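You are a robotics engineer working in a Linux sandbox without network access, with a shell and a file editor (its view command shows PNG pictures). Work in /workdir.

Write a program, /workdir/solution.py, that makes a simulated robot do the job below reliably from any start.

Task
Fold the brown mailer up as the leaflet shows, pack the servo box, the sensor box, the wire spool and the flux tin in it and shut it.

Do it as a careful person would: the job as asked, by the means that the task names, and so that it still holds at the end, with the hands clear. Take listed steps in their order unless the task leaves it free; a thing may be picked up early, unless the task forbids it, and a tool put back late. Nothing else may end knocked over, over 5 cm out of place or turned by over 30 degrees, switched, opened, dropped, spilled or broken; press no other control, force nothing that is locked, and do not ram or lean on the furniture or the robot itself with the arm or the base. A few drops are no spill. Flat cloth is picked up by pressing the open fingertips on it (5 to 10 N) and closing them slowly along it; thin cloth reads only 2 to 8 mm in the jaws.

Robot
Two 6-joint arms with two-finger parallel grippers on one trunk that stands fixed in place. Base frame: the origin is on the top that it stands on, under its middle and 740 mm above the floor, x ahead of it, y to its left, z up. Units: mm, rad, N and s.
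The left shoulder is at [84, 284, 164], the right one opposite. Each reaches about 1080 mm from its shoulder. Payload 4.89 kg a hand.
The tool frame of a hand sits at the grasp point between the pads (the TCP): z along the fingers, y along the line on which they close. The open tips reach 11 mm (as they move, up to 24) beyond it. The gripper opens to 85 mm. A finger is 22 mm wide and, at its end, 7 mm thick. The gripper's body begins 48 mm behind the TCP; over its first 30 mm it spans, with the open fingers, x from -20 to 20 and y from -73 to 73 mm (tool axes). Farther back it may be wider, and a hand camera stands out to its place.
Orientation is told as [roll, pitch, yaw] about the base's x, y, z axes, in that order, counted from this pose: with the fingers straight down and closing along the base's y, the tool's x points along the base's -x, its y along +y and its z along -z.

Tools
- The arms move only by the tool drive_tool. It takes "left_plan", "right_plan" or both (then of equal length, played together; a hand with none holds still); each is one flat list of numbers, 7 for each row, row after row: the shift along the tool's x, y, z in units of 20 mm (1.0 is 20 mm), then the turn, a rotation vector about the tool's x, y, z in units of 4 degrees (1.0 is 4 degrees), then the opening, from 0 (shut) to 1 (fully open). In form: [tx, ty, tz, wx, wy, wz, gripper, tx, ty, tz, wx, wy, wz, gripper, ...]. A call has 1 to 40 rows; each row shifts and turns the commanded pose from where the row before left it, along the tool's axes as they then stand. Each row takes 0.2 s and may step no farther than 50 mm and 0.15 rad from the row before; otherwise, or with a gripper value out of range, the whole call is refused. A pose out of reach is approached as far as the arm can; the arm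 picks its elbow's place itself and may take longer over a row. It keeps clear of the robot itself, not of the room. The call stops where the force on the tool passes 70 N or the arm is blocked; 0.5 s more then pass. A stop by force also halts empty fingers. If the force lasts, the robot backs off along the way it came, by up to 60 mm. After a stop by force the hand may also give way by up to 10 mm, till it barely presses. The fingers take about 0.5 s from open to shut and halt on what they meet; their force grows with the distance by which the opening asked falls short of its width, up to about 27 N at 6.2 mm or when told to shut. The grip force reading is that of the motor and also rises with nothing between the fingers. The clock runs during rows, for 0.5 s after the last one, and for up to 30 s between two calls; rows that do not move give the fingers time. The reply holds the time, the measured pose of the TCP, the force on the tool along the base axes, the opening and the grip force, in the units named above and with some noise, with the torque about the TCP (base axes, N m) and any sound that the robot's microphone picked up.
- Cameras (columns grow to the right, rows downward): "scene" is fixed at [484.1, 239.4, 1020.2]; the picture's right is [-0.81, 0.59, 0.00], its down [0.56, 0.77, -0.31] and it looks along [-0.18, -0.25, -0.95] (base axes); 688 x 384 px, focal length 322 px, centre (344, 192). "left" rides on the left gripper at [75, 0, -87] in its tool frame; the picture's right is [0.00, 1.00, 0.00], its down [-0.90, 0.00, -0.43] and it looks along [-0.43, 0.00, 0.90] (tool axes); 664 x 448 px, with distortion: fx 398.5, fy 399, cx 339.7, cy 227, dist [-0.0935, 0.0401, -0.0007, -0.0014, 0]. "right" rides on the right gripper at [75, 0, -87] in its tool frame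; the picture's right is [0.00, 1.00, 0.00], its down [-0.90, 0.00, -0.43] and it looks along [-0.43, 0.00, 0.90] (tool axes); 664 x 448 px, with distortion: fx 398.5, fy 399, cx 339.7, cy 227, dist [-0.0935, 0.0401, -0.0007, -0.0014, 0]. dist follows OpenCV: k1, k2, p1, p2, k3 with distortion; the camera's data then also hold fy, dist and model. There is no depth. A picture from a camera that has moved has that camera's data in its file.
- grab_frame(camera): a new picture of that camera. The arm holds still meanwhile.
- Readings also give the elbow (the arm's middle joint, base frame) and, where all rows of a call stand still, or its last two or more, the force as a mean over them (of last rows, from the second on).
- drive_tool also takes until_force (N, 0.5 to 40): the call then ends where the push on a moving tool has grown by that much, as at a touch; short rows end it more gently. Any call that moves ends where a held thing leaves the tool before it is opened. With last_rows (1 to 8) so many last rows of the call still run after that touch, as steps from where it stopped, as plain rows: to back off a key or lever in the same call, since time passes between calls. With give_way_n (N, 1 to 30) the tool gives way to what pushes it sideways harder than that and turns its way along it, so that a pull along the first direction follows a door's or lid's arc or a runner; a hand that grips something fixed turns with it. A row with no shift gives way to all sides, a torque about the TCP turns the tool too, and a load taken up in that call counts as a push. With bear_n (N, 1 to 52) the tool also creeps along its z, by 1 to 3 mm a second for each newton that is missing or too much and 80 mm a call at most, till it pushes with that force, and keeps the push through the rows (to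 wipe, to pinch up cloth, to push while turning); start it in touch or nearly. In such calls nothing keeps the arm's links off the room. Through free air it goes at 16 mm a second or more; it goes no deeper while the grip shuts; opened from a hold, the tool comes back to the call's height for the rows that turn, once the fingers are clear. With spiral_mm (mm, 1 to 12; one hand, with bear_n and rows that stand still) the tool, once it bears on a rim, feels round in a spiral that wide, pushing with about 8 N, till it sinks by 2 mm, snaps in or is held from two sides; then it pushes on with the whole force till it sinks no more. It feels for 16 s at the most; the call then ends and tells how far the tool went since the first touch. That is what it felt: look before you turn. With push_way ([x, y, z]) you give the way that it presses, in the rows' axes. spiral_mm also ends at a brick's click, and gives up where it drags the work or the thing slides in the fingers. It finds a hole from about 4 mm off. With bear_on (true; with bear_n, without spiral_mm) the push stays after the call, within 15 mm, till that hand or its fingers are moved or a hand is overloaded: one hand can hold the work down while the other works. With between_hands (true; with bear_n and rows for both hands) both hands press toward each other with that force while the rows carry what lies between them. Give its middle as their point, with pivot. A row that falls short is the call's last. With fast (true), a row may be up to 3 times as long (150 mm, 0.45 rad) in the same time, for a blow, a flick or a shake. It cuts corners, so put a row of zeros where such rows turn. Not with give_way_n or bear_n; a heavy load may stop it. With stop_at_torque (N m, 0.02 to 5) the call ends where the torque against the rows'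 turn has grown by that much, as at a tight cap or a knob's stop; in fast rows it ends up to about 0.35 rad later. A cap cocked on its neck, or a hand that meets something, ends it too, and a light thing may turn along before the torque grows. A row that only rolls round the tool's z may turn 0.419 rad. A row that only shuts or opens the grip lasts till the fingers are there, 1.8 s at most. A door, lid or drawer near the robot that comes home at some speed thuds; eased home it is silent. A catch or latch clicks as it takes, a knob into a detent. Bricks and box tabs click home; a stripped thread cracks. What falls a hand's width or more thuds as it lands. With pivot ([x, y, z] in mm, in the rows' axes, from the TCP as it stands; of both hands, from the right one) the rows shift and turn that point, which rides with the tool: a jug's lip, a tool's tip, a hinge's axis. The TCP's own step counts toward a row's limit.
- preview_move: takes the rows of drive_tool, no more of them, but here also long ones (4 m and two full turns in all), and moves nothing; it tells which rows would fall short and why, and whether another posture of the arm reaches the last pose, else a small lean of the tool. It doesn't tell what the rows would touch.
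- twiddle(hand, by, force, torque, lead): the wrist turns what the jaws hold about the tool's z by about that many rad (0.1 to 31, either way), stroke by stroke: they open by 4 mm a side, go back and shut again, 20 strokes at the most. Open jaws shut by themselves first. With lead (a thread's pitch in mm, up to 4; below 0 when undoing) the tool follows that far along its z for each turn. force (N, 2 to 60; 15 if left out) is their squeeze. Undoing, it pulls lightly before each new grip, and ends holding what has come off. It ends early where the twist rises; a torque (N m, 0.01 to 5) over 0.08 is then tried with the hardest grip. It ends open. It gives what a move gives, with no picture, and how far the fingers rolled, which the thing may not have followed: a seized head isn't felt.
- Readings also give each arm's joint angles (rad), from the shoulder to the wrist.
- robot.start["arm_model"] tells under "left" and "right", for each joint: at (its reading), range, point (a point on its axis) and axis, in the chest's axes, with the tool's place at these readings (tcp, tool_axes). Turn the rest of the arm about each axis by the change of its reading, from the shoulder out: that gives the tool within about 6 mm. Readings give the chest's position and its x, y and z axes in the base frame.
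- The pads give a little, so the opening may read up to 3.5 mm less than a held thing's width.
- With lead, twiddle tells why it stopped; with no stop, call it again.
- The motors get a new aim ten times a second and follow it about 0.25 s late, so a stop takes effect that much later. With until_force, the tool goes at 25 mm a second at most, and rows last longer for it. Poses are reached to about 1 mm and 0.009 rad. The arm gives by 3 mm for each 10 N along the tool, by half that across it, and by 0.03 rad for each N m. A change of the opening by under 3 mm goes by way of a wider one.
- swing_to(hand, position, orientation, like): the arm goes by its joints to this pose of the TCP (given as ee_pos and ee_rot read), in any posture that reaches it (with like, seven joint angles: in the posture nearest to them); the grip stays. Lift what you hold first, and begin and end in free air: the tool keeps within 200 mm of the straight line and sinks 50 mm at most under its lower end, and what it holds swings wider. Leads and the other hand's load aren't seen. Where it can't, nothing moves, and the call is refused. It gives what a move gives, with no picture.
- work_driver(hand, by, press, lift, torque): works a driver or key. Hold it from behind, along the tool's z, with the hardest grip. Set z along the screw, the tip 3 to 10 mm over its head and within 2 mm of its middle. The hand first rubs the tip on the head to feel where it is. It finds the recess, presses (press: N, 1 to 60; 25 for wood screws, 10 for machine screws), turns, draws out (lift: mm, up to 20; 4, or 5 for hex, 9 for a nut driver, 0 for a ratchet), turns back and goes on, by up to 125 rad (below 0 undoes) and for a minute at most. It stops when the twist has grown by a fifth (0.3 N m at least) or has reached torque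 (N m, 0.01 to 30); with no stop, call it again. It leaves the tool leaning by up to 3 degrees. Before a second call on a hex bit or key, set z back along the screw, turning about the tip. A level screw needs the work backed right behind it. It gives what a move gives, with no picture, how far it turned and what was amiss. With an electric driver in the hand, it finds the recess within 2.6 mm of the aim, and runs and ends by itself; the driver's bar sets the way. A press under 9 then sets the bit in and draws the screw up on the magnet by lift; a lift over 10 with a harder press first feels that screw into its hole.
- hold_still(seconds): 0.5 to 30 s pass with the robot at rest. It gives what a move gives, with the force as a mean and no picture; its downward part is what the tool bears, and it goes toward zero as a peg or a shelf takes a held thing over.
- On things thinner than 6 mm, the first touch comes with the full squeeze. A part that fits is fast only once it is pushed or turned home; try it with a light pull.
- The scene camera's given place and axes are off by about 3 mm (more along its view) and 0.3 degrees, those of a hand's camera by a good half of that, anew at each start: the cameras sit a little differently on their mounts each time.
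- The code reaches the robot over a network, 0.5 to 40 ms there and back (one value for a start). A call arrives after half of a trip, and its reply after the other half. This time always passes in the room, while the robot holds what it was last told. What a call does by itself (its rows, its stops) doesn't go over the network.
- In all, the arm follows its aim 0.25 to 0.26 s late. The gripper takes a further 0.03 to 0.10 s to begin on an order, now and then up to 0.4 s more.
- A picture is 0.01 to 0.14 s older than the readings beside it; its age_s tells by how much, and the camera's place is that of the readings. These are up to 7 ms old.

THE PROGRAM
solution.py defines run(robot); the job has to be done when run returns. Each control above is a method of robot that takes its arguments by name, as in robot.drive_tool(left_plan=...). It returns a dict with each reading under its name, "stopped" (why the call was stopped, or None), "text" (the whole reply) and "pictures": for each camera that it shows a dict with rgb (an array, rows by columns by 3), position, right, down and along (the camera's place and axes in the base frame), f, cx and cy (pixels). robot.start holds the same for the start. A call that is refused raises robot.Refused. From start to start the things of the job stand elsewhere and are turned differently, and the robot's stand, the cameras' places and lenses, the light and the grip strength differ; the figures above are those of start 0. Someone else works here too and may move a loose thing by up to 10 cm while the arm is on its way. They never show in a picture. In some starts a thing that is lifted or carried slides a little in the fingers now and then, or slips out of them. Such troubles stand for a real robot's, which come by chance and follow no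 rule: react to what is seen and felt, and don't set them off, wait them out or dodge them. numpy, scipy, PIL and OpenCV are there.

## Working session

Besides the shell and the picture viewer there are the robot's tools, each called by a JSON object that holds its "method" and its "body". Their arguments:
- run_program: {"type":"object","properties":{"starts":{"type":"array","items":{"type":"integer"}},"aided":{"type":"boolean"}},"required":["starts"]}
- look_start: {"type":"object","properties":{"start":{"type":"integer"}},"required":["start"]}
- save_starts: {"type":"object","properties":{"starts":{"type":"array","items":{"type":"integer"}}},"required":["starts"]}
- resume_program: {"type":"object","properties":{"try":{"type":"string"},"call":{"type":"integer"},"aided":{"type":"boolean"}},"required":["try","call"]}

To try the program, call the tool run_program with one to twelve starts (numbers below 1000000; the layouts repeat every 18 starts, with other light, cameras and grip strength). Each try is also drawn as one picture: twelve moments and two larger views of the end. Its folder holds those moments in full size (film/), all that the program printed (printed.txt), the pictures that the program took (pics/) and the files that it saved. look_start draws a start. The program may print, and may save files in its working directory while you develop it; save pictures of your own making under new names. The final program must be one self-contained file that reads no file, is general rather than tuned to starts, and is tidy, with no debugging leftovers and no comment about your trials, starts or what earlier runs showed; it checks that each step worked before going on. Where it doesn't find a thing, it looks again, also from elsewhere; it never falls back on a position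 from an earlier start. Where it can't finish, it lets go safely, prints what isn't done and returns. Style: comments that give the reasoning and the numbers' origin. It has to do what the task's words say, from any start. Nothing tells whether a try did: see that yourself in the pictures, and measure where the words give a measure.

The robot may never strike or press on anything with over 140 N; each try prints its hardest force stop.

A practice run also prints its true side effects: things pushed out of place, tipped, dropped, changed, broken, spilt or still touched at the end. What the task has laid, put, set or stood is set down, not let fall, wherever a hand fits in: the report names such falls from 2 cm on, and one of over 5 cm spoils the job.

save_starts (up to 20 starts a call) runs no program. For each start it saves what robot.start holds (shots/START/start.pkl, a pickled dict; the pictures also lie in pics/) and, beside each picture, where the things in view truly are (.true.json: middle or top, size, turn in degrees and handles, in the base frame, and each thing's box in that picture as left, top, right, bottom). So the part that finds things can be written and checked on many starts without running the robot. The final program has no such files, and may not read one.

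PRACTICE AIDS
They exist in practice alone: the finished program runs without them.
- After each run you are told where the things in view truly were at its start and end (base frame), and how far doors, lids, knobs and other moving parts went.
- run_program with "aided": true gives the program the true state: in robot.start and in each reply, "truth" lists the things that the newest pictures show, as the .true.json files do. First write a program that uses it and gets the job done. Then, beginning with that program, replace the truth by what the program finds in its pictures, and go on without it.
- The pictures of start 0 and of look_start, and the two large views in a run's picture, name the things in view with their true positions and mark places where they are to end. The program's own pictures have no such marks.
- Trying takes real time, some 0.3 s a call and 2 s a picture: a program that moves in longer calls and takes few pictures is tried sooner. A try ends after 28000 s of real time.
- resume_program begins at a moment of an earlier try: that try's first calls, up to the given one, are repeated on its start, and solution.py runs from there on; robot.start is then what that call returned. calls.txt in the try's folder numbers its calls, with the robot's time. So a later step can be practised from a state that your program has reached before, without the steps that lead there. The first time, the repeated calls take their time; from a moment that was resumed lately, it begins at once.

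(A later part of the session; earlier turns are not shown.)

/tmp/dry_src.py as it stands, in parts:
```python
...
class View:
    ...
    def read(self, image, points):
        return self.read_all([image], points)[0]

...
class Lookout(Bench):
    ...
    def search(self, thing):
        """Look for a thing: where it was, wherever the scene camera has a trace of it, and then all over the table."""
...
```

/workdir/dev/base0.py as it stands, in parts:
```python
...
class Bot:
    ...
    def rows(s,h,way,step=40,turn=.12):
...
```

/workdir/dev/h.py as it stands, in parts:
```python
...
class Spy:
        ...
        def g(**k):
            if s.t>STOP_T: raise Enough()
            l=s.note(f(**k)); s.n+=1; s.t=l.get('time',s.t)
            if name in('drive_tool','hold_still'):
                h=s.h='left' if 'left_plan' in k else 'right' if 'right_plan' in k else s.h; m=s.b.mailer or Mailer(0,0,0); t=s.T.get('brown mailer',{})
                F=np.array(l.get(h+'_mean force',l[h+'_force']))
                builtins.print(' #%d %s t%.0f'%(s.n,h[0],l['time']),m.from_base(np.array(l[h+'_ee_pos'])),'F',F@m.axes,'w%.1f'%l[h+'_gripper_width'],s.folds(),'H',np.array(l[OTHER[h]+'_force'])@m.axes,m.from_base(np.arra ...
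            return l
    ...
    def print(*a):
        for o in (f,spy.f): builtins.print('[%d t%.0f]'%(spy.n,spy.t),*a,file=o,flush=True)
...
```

```bash
cd /workdir/runs; awk '/ #299 /,/ #392 /' 045_start37/rows.txt | cut -c1-210 | grep -v judge
```

```text
 #299 r t696 [-90.1  30.2  55.2] F [0.3 0.  0.2] w24.3  H [-0.3 -0.8  0.4] [-0.2 -0.5] -0   
 #300 r t698 [-90.1  30.2  55.2] F [ 0.2  0.1 -0.1] w3.1 o+=46 H [ 0.1  0.9 -0.1] [1.3 2.3] 2   
 #301 r t701 [-91.3  14.   44.8] F [-0.5  0.6  0.4] w3.0 back=90 be-=86 H [-0.   1.   0.2] [2.  6.2] 4 1  
 #302 r t702 [-90.4  13.7  43.1] F [-0.5 -0.   2.8] w3.0 back=91 be-=86 H [-0.6  0.8  0.5] [2.8 5. ] 4   
 #303 r t703 [-90.3  13.6  42.9] F [-1.  -1.   6.1] w3.0 be+=87 H [ 0.4  0.1 -0.2] [2.8 5. ] 4   
 #304 l t706 [249.4   2.5 138.6] F [ 0.7 -0.2 -0.1] w56.9  H [ 0.3 -1.4  5.1] [2.8 5. ] 4   
[305 t706]     glance m0.90 s0.02 moved [-4.6  1.8  0.9] err [-0.3 -0.9 -2.8]  BAD
[305 t706]   prepared left [207.4  -0.   84.7] [-34.2   0.  -94. ] hold (array([-90. ,  14.1,  44.6]), array([  0. ,  50. , -86.6])) cpu 63 real 1898 mem 246
[305 t706] roll the right side in
 #306 l t709 [227.8   0.1  84.5] F [-0.1  0.9  0. ] w56.9  H [-0.  -0.6  5.6] [0.2 0.9] 3   
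 #307 l t717 [93.   0.6 34. ] F [-1.1  0.5  1.6] w57.2 fe+=89 be+=89 o+=89 t+=72 i+=83 H [-0.1 -0.3  6.9] [0.4 1.8] 3   
 #308 l t721 [92.8  0.5 33.7] F [-1.   0.1  0.8] w56.8 fe+=89 H [0.4 1.2 6.4] [0.4 1.8] 3   
 #309 l t722 [80.3  0.9 32.8] F [-0.8  0.1  0.4] w34.4 be+=89 o+=87 t+=69 i+=85 be-=86 H [-1.4  0.3  5.9] [0.4 1.8] 3   
 #310 l t724 [83.1  0.8 33.3] F [-0.8  0.1  0.5] w30.5 be+=89 i+=91 H [0.7 0.6 5.1] [0.4 1.8] 3   
 #311 l t725 [85.7  1.  33.3] F [ 0.8 -0.6  0.3] w19.6 back=91 fe+=89 o+=89 i+=99 be-=86 H [-0.9 -0.5  5.6] [0.4 1.8] 3   
 #312 l t726 [90.9  1.1 33.4] F [-2.   0.7  0.2] w13.9 o+=89 t+=69 i+=108 be-=86 H [ 1.7 -0.5  4.6] [1.4 1.6] 3   
 #313 l t727 [91.1  0.2 33.4] F [-3.   0.3  0.1] w10.1 i+=110 H [1.1 0.2 6.5] [1.4 1.6] 3   
 #314 l t729 [91.4  0.4 33.3] F [-3.6 -0.6  0. ] w9.8  H [2.  0.5 5.7] [1.4 1.6] 3   
 #315 l t730 [91.5  0.3 33.3] F [-3.9 -1.   0.1] w9.8  H [2.2 0.9 4.4] [1.4 1.6] 3   
 #316 l t732 [91.4  0.3 32.8] F [ 2.4 -6.9 19.5] w9.8 t+=69 H [3.  0.3 5.2] [1.4 1.6] 3   
 #317 l t733 [91.3  0.3 32.7] F [ 4.8 -5.2 27.5] w9.8 i+=110 H [2.3 1.  5.2] [1.4 1.6] 3   
 #318 l t735 [90.9  0.1 32.8] F [-0.8 -0.2  0.8] w9.8 be-=86 H [1.8 0.5 5.7] [0.2 0.9] 2   
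 #319 l t736 [90.6  0.  33.1] F [-1.2  0.3 -0. ] w10.7 t+=67 i+=111 H [0.7 0.9 5.1] [0.4 1.8] 3   
 #320 l t737 [91.6 -0.2 33. ] F [-0.9  0.2  0.2] w34.1 fe+=89 o+=89 t+=63 i+=102 H [1.2 0.4 5.8] [0.4 1.8] 3   
 #321 l t738 [87.6  1.3 95.7] F [0.1 0.6 1. ] w34.1 fe+=88 be+=88 o+=59 t+=41 i+=67 be-=85 H [ 2.4 -0.4  5.6] [1.6 2.6] 3   
 #322 l t740 [87.9  1.  85.7] F [ 0.  -0.3  0.8] w0.0 o+=50 t+=45 i+=75 H [0.6 0.9 4.4] [1.6 2.6] 3   
 #323 l t742 [87.4  1.3 85.1] F [0.4 0.1 3.7] w0.0 fe+=89 o+=51 t+=42 i+=78 H [ 0.5 -0.8  0.4] [1.6 2.6] 3  stopped in row 7 (left hand): the force on the tool changed by as much as was asked; the commanded pos
 #324 r t742 [-92.2  11.2  42.7] F [-0.7 -2.4  5. ] w2.7 fe+=87 H [-1.  -0.   4.6] [1.6 2.6] 3   
 #325 r t745 [-92.2  11.2  42.7] F [ 0.6 -2.2  5. ] w3.3 fe+=86 o+=50 t+=42 H [-0.4 -0.4  4.6] [1.6 2.6] 3   
 #326 l t746 [87.3 -0.  97.2] F [-0.3  0.1  0.4] w0.0 t+=41 i+=67 H [-0.2 -1.6  4.8] [1.6 2.6] 3   
 #327 l t747 [ 87.5  -0.6 117.4] F [ 0.4 -0.3 -0.5] w0.0 t+=40 i+=65 H [ 0.5 -2.5  4.4] [1.8 3.6] 3   
 #328 r t749 [-92.4  11.3  42.5] F [0.1 0.  0. ] w24.3 back=80 be+=87 H [0.7 0.8 0.7] [0.8 3.8] 3   
 #329 r t750 [-92.6   5.2  57.1] F [ 0.1 -0.5 -0.3] w24.3  H [ 0.1 -0.5 -1. ] [0.8 3.8] 3   
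 #330 r t752 [-92.2 -31.9 119.1] F [ 1.2  1.4 -1.1] w24.3  H [-0.8  0.5  0.1] [0.8 3.8] 3   
 #331 r t754 [-112.7   20.   320.6] F [-0.5 -0.1  0.7] w24.3  H [ 1.8  0.5 -0.1] [0.8 3.8] 3   
 #333 l t764 [ 33.1 -10.6 348. ] F [-0.  -0.2  0.1] w0.0  H [-0.1  0.7  0.4] [-0.8  2.4] 0   
[334 t764]     look err [ 0.3 -1.4  0.1] back=80(-1) o+=49(+0) t+=41(-4) i+=66(+9) 
 #335 l t766 [ 83.2 -37.3 468.9] F [0.3 0.8 0.6] w0.0  H [-0.5  0.6  0.7] [-0.3  1.4] -0   
 #336 r t772 [-90.7  49.8 138.5] F [-0.3  0.1  0.1] w24.3  H [ 0.2 -0.6 -0.3] [-0.3  1.4] -0   
[337 t772]     glance m1.00 s0.00 moved [0.5 0.5 0.3] err [ 0.7 -2.   0.4] be+=87(+5) i+=66(+9) 
 #338 r t774 [-90.6  47.8  54.8] F [ 0.9  0.9 -0.3] w24.3  H [ 0.6 -0.4 -0.3] [-0.7  2. ] -0   
 #339 r t776 [-90.5  48.8  39. ] F [-0.2  0.1 -0.3] w24.3  H [-0.3  0.4  0.4] [-0.7  2. ] -0   
 #340 r t777 [-90.5  48.7  38.9] F [-0.2  0.1 -0. ] w2.8 be-=90 H [ 0.3 -0.5  0.6] [-0.7  2. ] 1   
 #341 r t779 [-90.8  39.7  36.3] F [0.4 0.5 3.6] w2.8 back=90 be-=89 H [-0.2  0.4  0.2] [0.2 1.8] 2   
 #342 r t780 [-90.7  39.7  36.3] F [-0.5 -0.4  5.5] w2.8  H [ 0.3 -0.9 -0.8] [0.2 1.8] 2   
 #343 r t781 [-90.6  39.7  36.3] F [-1.5 -0.6  8.2] w2.8  H [0.5 0.2 0.9] [0.2 1.8] 2   
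 #344 l t788 [165.3 -17.  128.4] F [-0.  -0.1  0.2] w80.4 t+=40 H [-1.7 -0.2  7.3] [1.2 1.5] 2   
[345 t788]     glance m0.99 s0.00 moved [-0.8 -1.   0.9] err [-2.  -0.5 -0.7] t+=40(-5) i+=66(+9) 
[345 t788]   prepared left [105.6  -5.4  68.9] [-50.   15.  -85.3] hold (array([-90. ,  31.9,  47.4]), array([  0. ,  17.4, -98.5])) cpu 66 real 2105 mem 246
[345 t788] roll the right side in
 #346 l t791 [130.9  -5.8  67.8] F [-0.6 -0.3  0.1] w80.4  H [-0.4 -1.2  9.4] [2.  0.5] 1   
 #347 l t794 [68.3 -6.1 82.3] F [ 0.9  0.2 -0.4] w80.4 fe+=89 be+=89 o+=87 be-=89 H [-0.4 -0.6  8. ] [ 0.7 -0.2] -0   
 #348 l t798 [68.3 -6.1 82.4] F [ 1.1 -0.2  0.4] w80.4  H [-0.8  0.3  9.3] [ 0.7 -0.2] -0   
 #349 l t799 [74.  -5.7 82.8] F [ 1.1 -0.4  0.2] w70.1  H [-2.  -0.1  8.8] [1.  0.8] -0   
 #350 l t800 [80.1 -5.3 82.1] F [ 1.1 -0.1  0. ] w60.7 o+=87 H [-5.   0.6  8.4] [1.  0.8] -0   
 #351 l t802 [84.7 -5.9 81.4] F [ 1.1 -0.1  0.1] w49.9 o+=88 H [-2.   0.3  9.4] [ 0.7 -0.2] -0   
 #352 l t804 [80.6 -4.5 73.4] F [ 0.7 -0.2 -0.7] w43.0 be+=89 o+=88 H [-2.4  0.6  8.1] [ 0.7 -0.2] -0   
 #353 l t805 [77.1 -4.3 60.5] F [0.9 0.1 0.2] w38.4 t+=50 i+=82 H [-2.5  0.7  9.1] [ 0.7 -0.2] -0   
 #354 l t807 [79.3 -4.4 36. ] F [0.2 0.2 0.7] w34.5 be+=89 o+=88 t+=56 i+=96 H [-1.7  0.9  8.2] [ 0.7 -0.2] -0   
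 #355 l t808 [82.4 -4.6 36.1] F [ 0.5 -0.5  0.3] w27.0 be+=89 o+=88 t+=58 i+=102 H [-2.9 -0.4  8.9] [ 0.7 -0.2] -0   
 #356 l t810 [86.4 -4.3 36.5] F [0.3 0.1 0.2] w17.9 fe+=89 o+=89 t+=61 i+=108 H [-3.   1.1  8.7] [ 0.7 -0.2] -0   
 #357 l t811 [89.4 -3.8 37.4] F [-1.1  0.4 -0.3] w13.7 t+=62 i+=111 be-=89 H [ 0.8 -1.3  1.1] [ 1.7 -0.4] -0  stopped in row 3 (left hand): the held thing left the tool; the commanded pose is now the measured o
 #358 r t812 [-89.7  32.5  45.2] F [-1.8  0.1 -1.9] w2.6 back=87 t+=64 i+=110 be-=87 H [ 2.2 -0.6  2.4] [ 1.9 -3.6] 2 3  
 #359 l t813 [90.6 -4.2 37.9] F [ 2.9 -1.2  2.4] w14.6 i+=110 H [-2.3  0.3 -0.7] [ 1.9 -3.6] 3 4  
 #360 l t814 [91.7 -4.8 37.5] F [ 3.  -1.8  0.8] w9.3 t+=65 i+=114 be-=87 H [-3.2  2.  -1.6] [ 1.9 -3.6] 2 3  
 #361 l t820 [91.7 -4.9 37.5] F [ 3.  -2.   0.6] w9.3  H [-2.1  1.6 -2.1] [ 1.9 -3.6] 2 3  
 #362 l t821 [91.7 -4.9 37.5] F [ 3.  -2.   0.6] w9.3  H [-3.4  2.  -0.6] [ 1.9 -3.6] 2 3  
 #363 l t823 [91.  -4.3 35.3] F [ 6.9 -0.3 13.6] w9.3 back=88 t+=66 i+=113 H [-2.5  1.9 -4.7] [ 0.6 -4.3] 2 2  
 #364 l t824 [90.6 -4.3 33.9] F [ 7.7  0.7 19.7] w10.3 t+=67 i+=112 be-=87 H [-3.4  2.1 -5.8] [-0.3 -4. ] 2 2  
 #365 l t826 [91.4 -5.  35.4] F [ 2.9 -1.1  1.9] w9.7 be-=87 H [-2.8  0.1 -2.5] [ 0.6 -4.3] 2 3  
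 #366 l t828 [91.4 -5.2 34.9] F [ 1.6 -0.6  0.6] w11.2 back=86 t+=63 i+=114 be-=87 H [-1.9  0.7 -0.5] [ 1.9 -3.6] 2 4  
 #367 l t829 [90.8 -5.  34.9] F [-0.7  0.1  0.1] w34.4 fe+=89 be+=89 o+=88 t+=60 i+=102 H [ 1.6 -0.1  0. ] [ 2.8 -3.9] 3 5  
 #368 l t830 [86.9 -5.7 99.4] F [ 0.4 -0.9 -0.5] w33.9 fe+=88 be+=87 o+=52 t+=40 i+=68 be-=87 o-=0 H [ 0.   0.4 -0.4] [ 2.6 -4.8] 2 5  
 #369 l t832 [86.2 -3.7 90.8] F [-0.4  0.8  3.8] w0.0 be+=88 o+=41 t+=44 i+=79 fe-=89 be-=87 H [ 1.1  0.1 -1.7] [ 2.6 -4.8] 2 4  
 #370 l t834 [86.6 -0.2 86.9] F [ 3.4  8.5 26.1] w0.0 back=86 fe+=93 be+=94 o+=42 t+=42 i+=81 H [-0.  -2.3 -5.5] [ 1.3 -5.5] 2 2  
 #371 l t837 [86.  -0.8 86.8] F [ 1.9  6.8 26.2] w0.0 fe+=98 be+=99 H [ 1.  -1.3 -5.2] [ 1.3 -5.5] 2 2  
 #372 l t838 [86.9 -5.4 98.7] F [ 0.3 -0.6 -0.5] w0.0 back=83 fe+=88 be+=87 i+=72 be-=87 H [ 0.2  0.  -0.4] [ 2.3 -5.8] 2 4 stopped in row 5 (left hand): the held thing left the tool; the commanded pose is now 
 #373 l t839 [86.3 -6.  98.7] F [ 0.3 -0.2  0.3] w0.0 o+=43 H [ 0.2 -0.6  0.8] [ 2.3 -5.8] 2 4  
 #374 l t840 [ 86.7 -10.  118.6] F [-0.2  1.4  0.4] w0.0 t+=40 i+=68 H [ 0.6 -0.1 -0.6] [ 2.3 -5.8] 2 4  
 #375 r t841 [-89.6  32.5  45.7] F [ 0.  -0.1 -0.1] w24.1 back=78 t+=40 H [ 0.1 -0.1 -0.2] [ 1.8 -7.7] 1   
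 #376 r t843 [-89.4  30.1  61.7] F [ 0.4  0.4 -0.8] w24.1 lid=-25 H [ 0.1 -0.3  0.3] [ 1.8 -7.7] 1   
 #377 r t844 [-92.5  14.2 147.2] F [ 0.1 -0.7 -0.2] w24.1  H [ 0.2  0.3 -1.1] [ 1.8 -7.7] 1   
 #378 r t846 [-108.3   -2.3  331.9] F [-0.4 -0.   0.7] w24.1  H [ 0.2  0.3 -0.3] [ 1.8 -7.7] 1   
 #380 l t852 [139.6 170.9 293.4] F [ 0.3 -0.2  0.5] w0.0  H [ 0.6 -0.4 -1.4] [-1.1  2.3] 0   
[381 t852]     look err [ 1.4 -0.7  0.3] back=79(-1) be+=87(+5) o+=44(+0) t+=40(-7) i+=68(+9) 
 #382 r t856 [-89.2  46.9 153.1] F [-0.2 -0.2 -0.2] w24.1  H [0.9 0.  0.5] [-1.4  0.7] -0   
[383 t856]     glance m1.00 s0.01 moved [ 0.5 -0.3  0.1] err [ 1.  -1.1  0.4] be+=87(+5) 
 #384 r t857 [-89.6  43.4  65.7] F [0.2 0.1 0.1] w24.1  H [0.2 0.  0. ] [-1.   1.1] -0   
 #385 r t859 [-90.   43.4  51.6] F [-0.1  0.2 -0.4] w24.1  H [ 0.9 -0.3  0.5] [-1.   1.1] -0   
 #386 r t861 [-90.   43.4  51.6] F [0.2 0.2 0.1] w3.0 be-=89 o-=0 H [-0.7 -1.   0.1] [0.3 1.8] -0   
 #387 r t863 [-90.   31.8  47.6] F [-0.8 -0.3  1.5] w3.0 back=91 be-=88 H [1.  0.1 0. ] [1.5 2.5] 2   
 #388 r t864 [-89.9  31.7  47.6] F [-1.2 -0.3  5.7] w3.0 be-=88 H [0.1 0.6 0.3] [1.5 2.5] 2   
 #389 r t865 [-89.9  31.7  47.6] F [-0.9 -0.3  5.2] w3.0  H [-0.1 -0.9 -0.3] [1.5 2.5] 2   
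 #390 r t866 [-89.9  31.6  47.5] F [-1.8 -0.3  8.2] w3.0  H [-0.1 -0.1  0.3] [1.5 2.5] 2   
 #391 l t869 [145.  -25.4 123.2] F [ 0.2 -0.7  0.1] w79.8  H [-1.1  0.9  7.9] [1.5 2.5] 2   
[392 t869]     glance m0.97 s0.00 moved [-1.4  0.4  1. ] err [-0.7 -1.2 -0.6] t+=40(-7) i+=68(+9) 
[392 t869]   prepared left [105.3 -14.7  61.1] [-37.5  16.1 -91.3] hold (array([-90. ,  31.9,  47.4]), array([  0. ,  17.4, -98.5])) cpu 69 real 2315 mem 246
[392 t869] roll the right side in
 #393 l t873 [118.2 -14.2  60.3] F [0.4 0.2 0.7] w79.8  H [-1.5 -0.7  8.6] [0.4 0.2] 1   
 #394 l t875 [ 63.3 -14.2  77.7] F [ 1.  -0.7 -0.4] w80.0 fe+=89 be+=89 o+=88 H [-2.1 -0.2  8.2] [0.4 0.2] -0   
 #395 l t879 [ 63.4 -14.2  77.7] F [ 1.  -0.3 -0.2] w80.0 front=87 H [-1.5 -0.5  8.2] [0.4 0.2] -0   
 #396 l t880 [ 69.5 -14.8  78.5] F [ 0.8 -0.2 -0.3] w70.2 back=91 o+=86 be-=89 H [-3.2  0.8  8.6] [-0.8 -0.4] -0   
 #397 l t882 [ 75.  -14.5  79.4] F [ 0.6 -0.3 -0.4] w60.6  H [-3.1  1.   9.1] [-0.8 -0.4] -0   
 #398 l t883 [ 81.  -14.4  80.2] F [ 1.  -0.6 -0.6] w50.3 o+=86 H [-3.1  0.2  9.4] [-0.8 -0.4] -0   
 #399 l t884 [ 79.8 -14.7  72.8] F [ 1.  -0.3  0.5] w43.9 t+=41 i+=69 H [-2.7  0.6  7.6] [-0.8 -0.4] -0   
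 #400 l t886 [ 77.1 -14.7  60.2] F [ 0.9 -0.2  0.8] w37.9 o+=87 t+=50 i+=84 H [-2.4 -0.2  9.3] [-0.8 -0.4] -1   
 #401 l t888 [ 79.3 -13.9  36.9] F [-0.9 -0.2  0.4] w34.7 t+=55 i+=99 H [-2.3  1.3  9.5] [-0.8 -0.4] -0   
 #402 l t889 [ 81.7 -13.5  36.9] F [0.3 0.  0.1] w27.2 be+=89 o+=88 t+=57 i+=102 H [-2.   0.9  7.5] [-0.8 -0.4] -0   
 #403 l t890 [ 86.5 -13.6  37.3] F [-1.6  0.2 -0. ] w19.9 fe+=89 t+=59 i+=109 H [-1.9 -0.   8.2] [0.4 0.2] -0   
 #404 l t891 [ 89.9 -14.2  38. ] F [-1.5  0.7 -0.3] w13.0 o+=90 t+=61 i+=115 H [-2.3  0.8  7.8] [0.4 0.2] -0   
 #405 l t892 [ 90.8 -14.6  38.5] F [-2.   0.9 -0.1] w9.4 t+=61 i+=117 be-=89 H [-0.3 -0.3  7.9] [ 1.4 -0.1] -0   
 #406 l t894 [ 90.9 -14.6  38.5] F [-2.1  0.9  0.2] w9.4  H [-0.3 -0.3  8.5] [ 1.4 -0.1] -0   
 #407 l t895 [ 90.9 -14.6  38.5] F [-2.   0.7 -0.1] w9.4  H [ 0.1 -0.1  7.6] [ 1.4 -0.1] -0   
 #408 l t896 [ 91.2 -14.5  37. ] F [ 2.8 -2.4 16.2] w9.4 t+=62 i+=117 H [ 1.4 -0.   7. ] [ 1.4 -0.1] -0   
 #409 l t898 [ 91.1 -13.8  33.2] F [ 4.6 -1.3 18.8] w9.4 t+=64 i+=115 H [ 1.6 -0.3  7.4] [ 1.4 -0.1] -0   
 #410 l t899 [ 91.1 -13.7  33.3] F [-0.1  0.1  0.4] w9.4 i+=115 H [ 0.9 -0.4  7.7] [ 1.4 -0.1] -0   
 #411 l t900 [ 90.7 -13.7  33.6] F [-0.8 -0.   0.3] w10.8 i+=114 H [0.1 0.3 7.8] [ 1.4 -0.1] -0   
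 #412 l t902 [ 90.6 -13.6  33.7] F [-0.5  0.1  0.6] w33.9 fe+=89 o+=89 t+=60 i+=104 H [ 1.  -0.8  8. ] [ 1.4 -0.1] -0   
 #413 l t903 [ 86.1 -15.4  99.9] F [-0.4  0.4 -0.6] w33.9 fe+=88 be+=87 o+=51 t+=40 i+=70 be-=88 H [-0.2 -0.8  7.2] [2.  1.8] 1   
 #414 l t905 [ 87.1 -13.6  90. ] F [-0.3  0.   0.4] w0.1 be+=87 o+=38 t+=43 i+=79 H [ 0.  -0.6  7.9] [2.3 2.8] 2   
 #415 l t907 [ 85.8 -13.1  87.7] F [-0.8  1.3  4.2] w0.1 fe+=88 o+=39 i+=81 H [0. 0. 0.] [3.2 2.5] 2  stopped in row 8 (left hand): the force on the tool changed by as much as was asked; the commanded pose now 
 #416 r t908 [-89.1  31.7  47.6] F [ 3.6 -2.4  7.1] w3.0 back=91 H [-0.8  0.6  3.9] [3.2 2.5] 2   
 #417 r t910 [-89.2  31.9  47.6] F [ 3.4 -3.   7. ] w3.0 o+=39 be-=87 H [0.3 1.  4. ] [2.3 2.8] 2   
 #418 l t911 [ 87.6 -16.5  98.6] F [-0.5  0.4  0.5] w0.1 fe+=87 o+=40 t+=41 i+=72 be-=87 H [ 0.7 -2.3  8.4] [2.3 2.8] 2   
 #419 l t912 [ 87.2 -19.  108.3] F [ 0.  -0.2 -0.1] w0.1 t+=40 i+=70 H [0.6 0.6 0.9] [2.3 2.8] 2  stopped in row 1 (left hand): the held thing left the tool; the commanded pose is now the measured one 
 #420 r t913 [-89.5  32.2  47.6] F [ 0.1 -2.   8.2] w3.0  H [-0.1 -0.1 -0.2] [2.3 2.8] 2 1  
 #421 l t914 [ 87.1 -18.6 119.1] F [-0.3  0.3  0.1] w0.1  H [-0.1 -1.2  7.7] [2.3 2.8] 2 1  
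 #422 r t916 [-89.7  32.1  47.6] F [-0.  -0.2  0.2] w24.1 back=80 t+=40 be-=87 H [-0.1 -1.1 -0.4] [2.3 2.8] 2   
 #423 r t917 [-89.7  29.4  61.7] F [-1.1 -0.3  1. ] w24.1  H [ 0.1 -0.4 -0.1] [2.3 2.8] 2   
 #424 r t919 [-89.5  14.3 145.7] F [ 0.2  0.2 -0.1] w24.1  H [ 0.  -0.9  0.7] [2.3 2.8] 2   
 #425 r t921 [-107.5    2.5  330. ] F [-0.4 -0.2  0.2] w24.1  H [-0.2 -0.2  0. ] [2.3 2.8] 2   
 #427 l t925 [184.3  82.4 296. ] F [-0.1 -0.1  0.1] w0.1  H [-0.5 -0.8  0.2] [-0.8  2.5] 0   
[428 t925]     look err [ 0.6 -1.7 -0.2] back=79(+0) be+=87(+5) o+=41(-1) t+=40(-16) i+=70(+21) BAD
 #429 r t928 [-91.   44.1 151.2] F [ 0.3  0.2 -0.4] w24.1  H [-0.9 -0.4 -0.1] [-0.6  1.7] 0   
[430 t928]     glance m1.00 s0.00 moved [ 0.1 -0.   0.1] err [ 0.6 -1.8 -0.1]  
 #431 r t930 [-90.6  40.4  64.6] F [0.3 0.2 0.1] w24.1  H [-0.5  0.4  0.2] [-0.6  1.8] 0   
 #432 r t932 [-90.3  40.6  50.8] F [-0.2  0.   0.1] w24.1  H [ 0.8 -0.6  0.1] [-0.6  1.8] 0   
 #433 r t933 [-90.4  40.5  50.8] F [-0.3 -0.3  0.4] w3.4 be-=90 H [ 0.1 -0.3  0.3] [-0.3  2.7] 0   
 #434 r t935 [-90.9  31.5  46.5] F [ 0.3 -0.3 -0.9] w3.4 back=91 be-=88 H [-0.6 -0.5 -0.3] [0.1 3.7] 1   
 #435 r t936 [-90.8  31.4  46.4] F [-1.2 -0.5  5.4] w3.4  H [ 0.5 -1.3  0.2] [0.1 3.7] 1   
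 #436 r t938 [-90.3  31.5  46.3] F [-1.9 -1.5  5.7] w3.4  H [-0.  -0.9  0.3] [0.1 3.7] 1   
 #437 r t939 [-89.5  31.3  46.3] F [-2.1 -0.4  5.6] w3.4  H [-0.3 -0.6  0.5] [1.  3.3] 1   
 #438 r t940 [-89.5  31.3  46.3] F [-1.9 -0.3  5.4] w3.4  H [ 0.5 -0.5  0.7] [1.  3.3] 1   
 #439 r t941 [-89.5  31.3  46.3] F [-2.5 -0.5  8.2] w3.4  H [0.  0.1 1.2] [1.  3.3] 1   
 #440 l t944 [144.8 -17.5 123. ] F [ 0.1 -0.   0.1] w80.1  H [-2.7 -1.9  9. ] [1.  3.3] 1   
[441 t944]     glance m0.99 s0.00 moved [-2.1 -0.3  0.8] err [-0.7 -1.2 -0.3] t+=40(-16) i+=70(+21) BAD
[441 t944]   prepared left [107.6  -4.7  58.7] [-37.5  16.1 -91.3] hold (array([-90. ,  31.9,  47.4]), array([  0. ,  17.4, -98.5])) cpu 72 real 2476 mem 246
[441 t944] roll the right side in
 #442 l t948 [118.3  -5.2  58.5] F [-0.  -0.7  0. ] w80.1  H [-1.4 -0.6  7.8] [0.7 1.3] 0   
 #443 l t950 [63.  -4.2 78.3] F [ 0.5 -1.2  0.2] w80.3 fe+=89 be+=89 o+=89 H [-1.3 -0.4  7.5] [0.7 1.3] 0   
 #444 l t954 [63.2 -4.2 78.3] F [ 1.  -0.2  0.4] w80.1 fe+=89 H [-0.6 -0.8  7.5] [0.7 1.3] 0   
 #445 l t955 [68.1 -4.5 78.9] F [ 1.1 -0.5 -0.2] w70.4 back=91 be-=89 H [-3.6  0.7  8.4] [-0.3  1.6] 0   
 #446 l t957 [74.6 -5.  79.9] F [ 1.3 -0.5  0. ] w60.6 be+=89 o+=87 H [-4.4  0.2  8. ] [-0.3  1.6] -1   
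 #447 l t958 [80.2 -5.5 79.6] F [ 0.6 -0.  -0.2] w49.9  H [-3.7  0.4  8.1] [-0.6  0.6] -1   
 #448 l t960 [78.9 -4.6 71.7] F [ 0.8 -0.   0.7] w43.3 i+=70 H [-2.9  1.8  6.8] [-0.6  0.6] -1   
 #449 l t962 [76.8 -4.  59.7] F [ 1.  -0.   0.2] w37.4 be+=89 o+=88 t+=48 i+=85 H [-1.9  0.8  8.5] [-0.6  0.6] -1   
 #450 l t964 [79.  -4.2 36.7] F [-0.   0.1  0.1] w33.7 be+=89 o+=88 t+=55 i+=98 H [-2.3  0.4  7.8] [-0.6  0.6] -1   
 #451 l t965 [82.5 -3.8 37. ] F [-0.3 -0.5  0. ] w27.0 be+=89 o+=88 t+=56 i+=103 H [-1.9  0.5  8.5] [0.3 0.3] -1   
 #452 l t966 [85.6 -3.9 37.2] F [-0.1  0.2  0.2] w18.7 fe+=89 o+=89 t+=58 i+=110 H [-2.3  0.2  7.9] [0.3 0.3] -1   
 #453 l t968 [89.2 -3.2 37.8] F [-1.3  0.4 -0.3] w13.9 t+=60 i+=114 H [-0.9 -0.2  7.6] [0.7 1.3] -1   
 #454 l t969 [90.8 -3.6 37.9] F [0.7 0.3 0.2] w9.4 t+=61 i+=118 H [-1.1  0.5  6.7] [0.7 1.3] -1   
 #455 l t975 [90.9 -3.6 37.9] F [0.4 0.2 0. ] w9.3  H [-0.3  0.   7.2] [0.7 1.3] -1   
 #456 l t976 [90.9 -3.6 37.9] F [0.6 0.2 0.1] w9.3  H [-0.7  0.9  7. ] [0.7 1.3] -1   
 #457 l t978 [90.7 -3.1 34.3] F [ 6.4 -0.7 11.5] w9.3 t+=61 t-=0 H [-1.1  0.4  7.3] [0.7 1.3] -1   
 #458 l t980 [90.6 -3.1 34.3] F [ 8.2 -3.3 21.4] w9.3  H [-1.2  0.8  6.7] [0.7 1.3] -1   
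 #459 l t981 [90.7 -3.  34.3] F [ 0.3 -0.1  0.1] w9.3  H [-1.3  0.5  6.8] [0.7 1.3] -1   
 #460 l t982 [90.3 -2.9 34.3] F [-0.7  0.  -0.4] w10.9 i+=116 H [-1.   0.6  6.6] [0.7 1.3] 0   
 #461 l t984 [90.3 -2.8 34.4] F [-0.5  0.3  0.5] w34.2 fe+=89 o+=89 t+=59 i+=105 be-=89 H [-0.8  0.3  6.3] [0.7 1.3] 0   
 #462 l t985 [86.4 -5.  99.2] F [-0.5  0.8 -0.1] w34.2 fe+=88 be+=88 o+=51 t+=40 i+=71 H [-0.6  0.   7.1] [2.  1.9] 0   
 #463 l t987 [87.2 -3.4 89.7] F [ 0.3  0.  -0. ] w0.1 o+=51 t+=42 i+=76 H [0.6 0.1 6. ] [2.  1.9] 0   
 #464 l t989 [85.3 -3.4 86.6] F [-0.9  0.3  3.3] w0.1 fe+=90 o+=52 t+=39 i+=80 H [-0.2 -0.2  0. ] [2.  1.9] 0  stopped in row 8 (left hand): the force on the tool changed by as much as was asked; the commanded 
 #465 r t990 [-88.7  30.7  46. ] F [ 1.6 -1.2  4.7] w2.5 be-=88 H [0.8 0.5 3.7] [2.  1.9] 0   
 #466 r t992 [-88.7  30.7  45.9] F [ 1.3 -1.7  5. ] w2.5  H [-0.1  0.6  4.8] [2.  1.9] 0   
 #467 l t993 [87.  -6.1 98.3] F [ 0.2 -0.2  0.2] w0.1 fe+=88 o+=51 i+=71 H [ 1.  -1.   4.6] [2.  1.9] 0   
 #468 l t994 [ 86.5  -9.6 118. ] F [-0.4 -0.4 -0.2] w0.1  H [ 1.  -1.6  6.2] [2.  1.9] 0   
 #469 r t996 [-89.1  30.7  46. ] F [-0.1 -0.1  0.2] w24.2 back=80 be+=87 H [ 0.3  0.1 -0.1] [2.  1.9] 0   
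 #470 r t997 [-90.7  28.   61.8] F [ 0.9  0.1 -0.4] w24.2  H [ 0.4 -1.1  0.9] [2.  1.9] 0   
 #471 r t999 [-90.1  12.6 145.2] F [-0.4  0.7 -0.6] w24.2  H [-0.1 -1.   0.2] [2.  1.9] 0   
 #472 r t1001 [-111.8    5.6  330.9] F [-0.4 -0.1  0.5] w24.2  H [ 1.  -0.1 -0.3] [2.  1.9] 0   
[473 t1001]     look err [ 0.4 -2.4  0. ] back=80(-2) be+=87(+5) o+=52(+3) t+=40(-30) i+=71(+19) BAD
 #474 r t1004 [-92.2  22.1 148.9] F [ 0.5 -0.2 -0.8] w24.2  H [-0.6 -0.3 -0.3] [-0.4  2.4] -0   
[475 t1004]     glance m1.00 s0.03 moved [0.1 0.1 0.1] err [ 0.5 -2.6  0.1] be+=87(+5) t+=40(-30) i+=71(+19) BAD
 #476 r t1005 [-90.5  34.6  66. ] F [-0.4 -0.5 -0.4] w24.2  H [-0.2 -0.2 -0.3] [-0.5  2.6] -0   
 #477 r t1007 [-90.1  37.5  51.9] F [0.2 0.2 0.1] w24.2  H [-0.1 -0.1 -0.5] [-0.5  2.6] -0   
 #478 r t1009 [-90.   37.4  52. ] F [-0.1  0.1  0.3] w3.2 be-=89 H [0.1 0.5 0.6] [0.8 3.2] 1   
 #479 r t1010 [-89.6  27.9  46.9] F [ 0.1 -0.3  0. ] w3.2 back=91 be+=87 be-=88 H [1.1 1.1 0.2] [1.5 5. ] 1   
 #480 r t1012 [-89.4  27.7  46.5] F [-0.8 -0.6  4.6] w3.2  H [ 0.1  0.1 -0.1] [1.5 5. ] 1   
 #481 r t1013 [-89.4  27.6  46.4] F [-2.4 -0.5  8.1] w3.2  H [-0.  -0.3 -0.1] [1.5 5. ] 1   
 #482 l t1020 [135.9 -26.6 131.3] F [ 0.5 -0.2 -0.2] w80.8  H [-0.5 -0.4  7.3] [1.5 5. ] 1   
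[483 t1020]     glance m1.00 s0.00 moved [-3.2  0.2  0.8] err [-0.3 -2.1 -0. ] t+=40(-30) i+=71(+19) BAD
[483 t1020]   prepared left [ 97.1 -14.7  68.3] [-37.5  16.1 -91.3] hold (array([-90. ,  27.9,  46.4]), array([  0. ,  34.2, -94. ])) cpu 74 real 2651 mem 246
[483 t1020] roll the right side in
 #484 l t1023 [110.4 -15.   66.4] F [-1.5  1.   0.1] w80.8  H [-1.5  0.3  7.6] [0.3 2.1] 0   
 #485 l t1026 [ 64.2 -14.6  77.6] F [ 1.7 -1.7  0.4] w81.2 fe+=89 be+=89 o+=86 H [-0.9  0.   7.2] [-0.1  1.1] 0   
 #486 l t1029 [ 64.2 -14.6  77.5] F [ 1.2 -0.3  0.5] w81.0  H [-1.3 -0.3  7.5] [-0.1  1.1] 0   
 #487 l t1030 [ 69.5 -15.3  78.3] F [ 0.7 -0.4  0.1] w70.5 o+=87 t+=38 i+=70 be-=89 H [-2.  -0.6  8.4] [-0.1  1.1] 0   
 #488 l t1032 [ 75.  -15.6  79.2] F [ 0.7 -0.3 -0.1] w60.4 o+=86 H [-1.7  0.1  7.8] [-0.5  0.2] -1   
 #489 l t1033 [ 80.9 -15.6  78.9] F [ 1.1 -0.4  0.1] w50.8 o+=86 H [-2.1  0.5  8. ] [-0.5  0.2] -1   
 #490 l t1035 [ 79.8 -14.9  70.7] F [ 1.4 -0.6  0.8] w43.2 t+=40 i+=73 H [-2.5  0.7  8.4] [-0.5  0.2] -1   
 #491 l t1036 [ 76.9 -14.   59.4] F [ 0.3 -0.1  0.3] w37.9 o+=88 t+=46 i+=89 H [-1.3  0.6  8.1] [-0.5  0.2] -1   
 #492 l t1038 [ 79.1 -14.   36.2] F [-0.7  0.1  0.5] w33.9 be+=89 o+=88 t+=53 i+=101 H [-2.7  0.9  8.8] [-0.5  0.2] -1   
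 #493 l t1039 [ 82.2 -14.4  36.9] F [-1.   0.2 -0.3] w27.1 t+=54 i+=106 H [-1.2  0.5  7.2] [-0.8 -0.7] -1   
 #494 l t1040 [ 86.  -14.   36.4] F [-1.3  0.1 -0.3] w20.3 fe+=89 o+=89 t+=56 i+=112 H [-1.3  1.8  8.2] [-0.5  0.2] -1   
 #495 l t1042 [ 88.4 -14.3  37.3] F [-1.6  0.2 -0.8] w12.5 t+=57 i+=119 H [-0.2  1.6  8.6] [-0.5  0.2] -1   
 #496 l t1043 [ 90.  -13.7  36.9] F [-2.3  0.6  0.1] w9.1 t+=59 i+=120 H [ 0.  -0.5  8.5] [ 0.5 -0.2] -1   
 #497 l t1044 [ 90.  -13.7  36.8] F [-2.7  1.1  0.1] w9.1 t+=59 H [-0.5  1.   7.9] [ 0.5 -0.2] -1   
 #498 l t1045 [ 90.1 -13.6  36.8] F [-2.3  1.2  0.2] w9.1  H [-0.   0.4  7.9] [ 0.5 -0.2] -1   
 #499 l t1047 [ 90.3 -13.7  36. ] F [-0.1 -2.8 17.7] w9.1 t+=60 i+=118 H [ 1.2 -0.7  7.7] [ 0.5 -0.2] -1   
 #500 l t1048 [ 90.2 -13.6  33.4] F [ 0.9 -0.7 19.7] w9.1 t+=61 i+=118 H [0.6 0.1 7.5] [ 0.5 -0.2] -1   
 #501 l t1050 [ 90.2 -13.5  33.4] F [-0.3  0.7  0.2] w9.1  H [0.6 0.2 8.1] [ 0.5 -0.2] -1   
 #502 l t1051 [ 89.8 -13.6  33.5] F [-1.  -0.1  0.1] w11.0 i+=116 o-=0 H [ 1.  -0.2  8.2] [ 0.5 -0.2] -1   
 #503 l t1052 [ 89.7 -13.5  33.6] F [-0.7  0.2  0.4] w34.2 fe+=89 o+=89 t+=59 i+=106 H [ 0.9 -1.   7.2] [ 0.5 -0.2] -1   
 #504 l t1053 [ 86.9 -15.9  99.9] F [-0.4 -0.4  0.3] w34.2 fe+=88 be+=88 o+=52 t+=40 i+=71 be-=89 o-=0 H [ 1.4 -1.1  7.8] [0.8 0.8] 0   
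 #505 l t1055 [ 86.8 -13.4  89.6] F [0.2 0.1 0. ] w0.0 t+=41 i+=76 H [ 1.1 -0.7  7.8] [0.8 0.8] 0   
 #506 l t1057 [ 86.6 -13.5  86.6] F [-1.1  0.3  2.8] w0.0 fe+=89 o+=51 i+=79 H [0.8 0.  0.2] [0.8 0.8] 0  stopped in row 7 (left hand): the force on the tool changed by as much as was asked; the commanded pose 
 #507 r t1058 [-89.5  25.6  46.5] F [-0.7 -5.   7.7] w2.9  H [0.5 1.2 3.2] [0.8 0.8] 0   
 #508 r t1060 [-89.4  25.7  46.5] F [-0.7 -3.9  8.1] w3.2  H [-0.4  0.6  4. ] [0.8 0.8] 0   
 #509 l t1062 [ 86.7 -16.   99.3] F [0.2 0.2 0.8] w0.0 fe+=88 t+=40 i+=71 H [-1.1 -3.7  8.5] [0.8 0.8] 0   
 #510 l t1062 [ 87.8 -19.7 119.1] F [ 0.3 -0.4  0.6] w0.0  H [-0.1 -4.   8.9] [0.8 0.8] 0   
 #511 r t1064 [-89.5  25.8  46.6] F [ 0.2 -0.1 -0.1] w23.8 back=80 be+=87 be-=88 H [ 0.5  1.1 -0.1] [0.8 0.8] 0   
 #512 r t1066 [-91.   20.8  60.2] F [-0.5 -1.2  0.3] w23.8  H [-0.3 -0.1 -0.3] [0.8 0.8] 0   
 #513 r t1067 [-90.7  -7.2 139.7] F [1.8 0.2 0.4] w23.8  H [ 0.2  0.6 -0.8] [0.8 0.8] 0   
 #514 r t1069 [-110.7    8.8  332.3] F [-0.2 -0.5  0.4] w23.8  H [ 0.6 -0.1 -0.3] [0.8 0.8] 0   
[515 t1069]     look err [ 0.7 -3.3 -0.6] back=80(-2) be+=87(+5) o+=51(+5) t+=41(-41) i+=72(+28) BAD
[515 t1069] Not finished: 5 tries to roll the right side in failed.
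[515 t1069] Not packed: servo box, sensor box, wire spool, flux tin
[515 t1069] The mailer is not known to be shut.
 #516 l t1072 [ 85.8 -19.1 135.8] F [ 0.4 -0.  -0.4] w0.0  H [-0.2 -0.2  0.3] [-0.7  3.3] 1   
 #517 l t1073 [ 85.2 -30.2 207.6] F [ 0.2  0.5 -0.6] w0.0  H [ 0.4  0.4 -0.2] [-0.7  3.3] 1   
[517 t1073] END cpu 75 real 2772 7635 2
```

```bash
cd /workdir/runs; cat > /workdir/dev/rolls.py <<'E'
import re,sys,glob
for d in sorted(glob.glob('/workdir/runs/%s_start*'%sys.argv[1])):
    L=open(d+'/rows.txt').read().split('\n'); F={}; cur=None
    for i,l in enumerate(L):
        if l.startswith(' #'):
            for k,v in re.findall(r' (\w+[+-]?)=(-?\d+)',l): F[k]=int(v)
            if cur:
                cur['n']+=1
                s=cur['s']
                if cur['n']==2: cur['sweep']=(F.get('o'+s),F.get('t'+s),F.get('i'+s),'f',F.get('front'),'b',F.get('back'),'fe',F.get('fe'+s),'be',F.get('be'+s))
                if 'lick' in l: cur['click']=cur['n']
        m=re.search(r'roll the (\w+) side in$',l)
        if m:
            s='+' if m[1]=='right' else '-'
            p=re.sub(r'array|cpu.*|prepared|\s+',' ',L[i-1]); g=re.search(r'err (\[.*?\])',L[i-2])
            cur=dict(n=0,s=s,p=re.sub(r'\s+',' ',p),pre=(F.get('o'+s),F.get('t'+s),F.get('i'+s)),g=g and g[1])
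        elif cur and ('look err' in l or '] (' in l):
            if cur['pre'][1]<20: print(d[-2:],cur['s'],cur['p'],cur['g'],cur['pre'],cur.get('sweep'),'click',cur.get('click'))
            cur=None
E
python3 /workdir/dev/rolls.py 045 | sed 's/\. / /g; s/, / /g' | cut -c1-230
```

```text
20 - [231 t587] left [-206.6 0 85.4] [ 34.2 -0 -94 ] hold ( ([90  27.9 46.4]) ([ 0  34.2 -94 ]))  [-0.1 -1.3  0.8] (47 1 1) (90 99 52 'f' 86 'b' 89 'fe' 90 'be' 89) click 13
20 + [290 t713] left [206 -3.8 78.5] [-50 15 -85.3] hold ( ([-89.8 0  51.8]) ([ 0. 0. -100.]))  [ 1.4 -2.2 -0.1] (47 1 1) (90 99 53 'f' 89 'b' 89 'fe' 89 'be' 89) click 13
21 + [234 t592] right [206 -6.6 76.7] [-50 29.6 -81.4] hold ( ([-90  31.9 47.4]) ([ 0  17.4 -98.5]))  [-0.4 -1.7 -0.7] (47 1 1) (90 99 48 'f' 87 'b' 89 'fe' 90 'be' 92) click 18
21 - [292 t719] left [-204.5 -6.2 79.9] [ 50 -15 -85.3] hold ( ([89.8 0  51.8]) ([ 0. 0. -100.]))  [-2.7 -2.2 -0.1] (48 1 1) (90 99 56 'f' 89 'b' 89 'fe' 92 'be' 89) click 7
23 - [241 t623] left [-206.6 -3.8 78 ] [ 50 15 -85.3] hold ( ([90  31.9 47.4]) ([ 0  17.4 -98.5]))  [-1.8 -0.7  0.6] (46 1 1) (90 99 52 'f' 87 'b' 89 'fe' 89 'be' 89) click 8
23 + [296 t741] right [208.2 -0 83.9] [-34.2 0 -94 ] hold ( ([-89.8 20  51.8]) ([ 0. 0. -100.]))  [ 1  -1.3  0.4] (47 1 1) (90 99 51 'f' 89 'b' 89 'fe' 89 'be' 89) click 11
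28 - [260 t681] right [-205.1 0 86.8] [ 34.2 -0 -94 ] hold ( ([90  10.7 42.2]) ([ 0  64.3 -76.6]))  [-2.3  0.3  0.9] (48 1 1) (90 99 51 'f' 87 'b' 88 'fe' 89 'be' 89) click 14
28 + [318 t806] left [206.7 -0 85.4] [-34.2 0 -94 ] hold ( ([-89.8 -20  51.8]) ([ 0. 0. -100.]))  [ 0.5 -0.7  0.2] (48 1 1) (90 99 52 'f' 87 'b' 89 'fe' 89 'be' 89) click 11
29 - [280 t696] left [-205.4 0 86.5] [ 34.2 -0 -94 ] hold ( ([90  21.9 47.4]) ([ 0  17.4 -98.5]))  [ 2.4 -1.3  2.2] (47 1 1) (90 99 49 'f' 86 'b' 89 'fe' 89 'be' 89) click 13
29 + [327 t795] right [205 -6.2 79.4] [-50 -15 -85.3] hold ( ([-89.8 -20  51.8]) ([ 0. 0. -100.]))  [ 1.2 -1.8  0.8] (47 1 1) (90 99 53 'f' 86 'b' 89 'fe' 89 'be' 89) click 11
32 - [261 t657] right [-205.7 0 86.3] [ 34.2 -0 -94 ] hold ( ([90  17.9 46.4]) ([ 0  34.2 -94 ]))  [ 0.8 -1.1  1.2] (47 1 1) (89 98 53 'f' 89 'b' 90 'fe' 89 'be' 89) click 11
32 + [325 t792] right [206.3 -13.8 78.2] [-50 15 -85.3] hold ( ([-89.8 13.8 51 ]) ([ 0  25.9 -96.6]))  [0.4 0.3 0.5] (47 1 1) (90 99 50 'f' 89 'b' 90 'fe' 89 'be' 89) click 12
33 - [279 t689] right [-207.2 -13.8 77.4] [ 50 15 -85.3] hold ( ([90  20.7 42.2]) ([ 0  64.3 -76.6]))  [-0.9 -1.9  0.9] (46 1 1) (88 73 82 'f' 86 'b' 91 'fe' 89 'be' 89) click None
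36 + [268 t659] left [204.7 -13.8 79.7] [-50 15 -85.3] hold ( ([-90  27.9 46.4]) ([ 0  34.2 -94 ]))  [ 0.7 -1.6 -1.2] (48 1 1) (90 99 51 'f' 87 'b' 89 'fe' 90 'be' 89) click 12
36 - [324 t773] right [-207.9 -13.8 83.9] [ 34.2 16.3 -92.5] hold ( ([89.8 20  51.8]) ([ 0. 0. -100.]))  [-1.1  0.3 -0.1] (47 1 1) (90 99 51 'f' 89 'b' 89 'fe' 89 'be' 89) click 12
37 + [305 t706] left [207.4 -0 84.7] [-34.2 0 -94 ] hold ( ([-90  14.1 44.6]) ([ 0  50  -86.6]))  [-0.3 -0.9 -2.8] (46 1 1) (89 72 83 'f' 88 'b' 91 'fe' 89 'be' 89) click None
```

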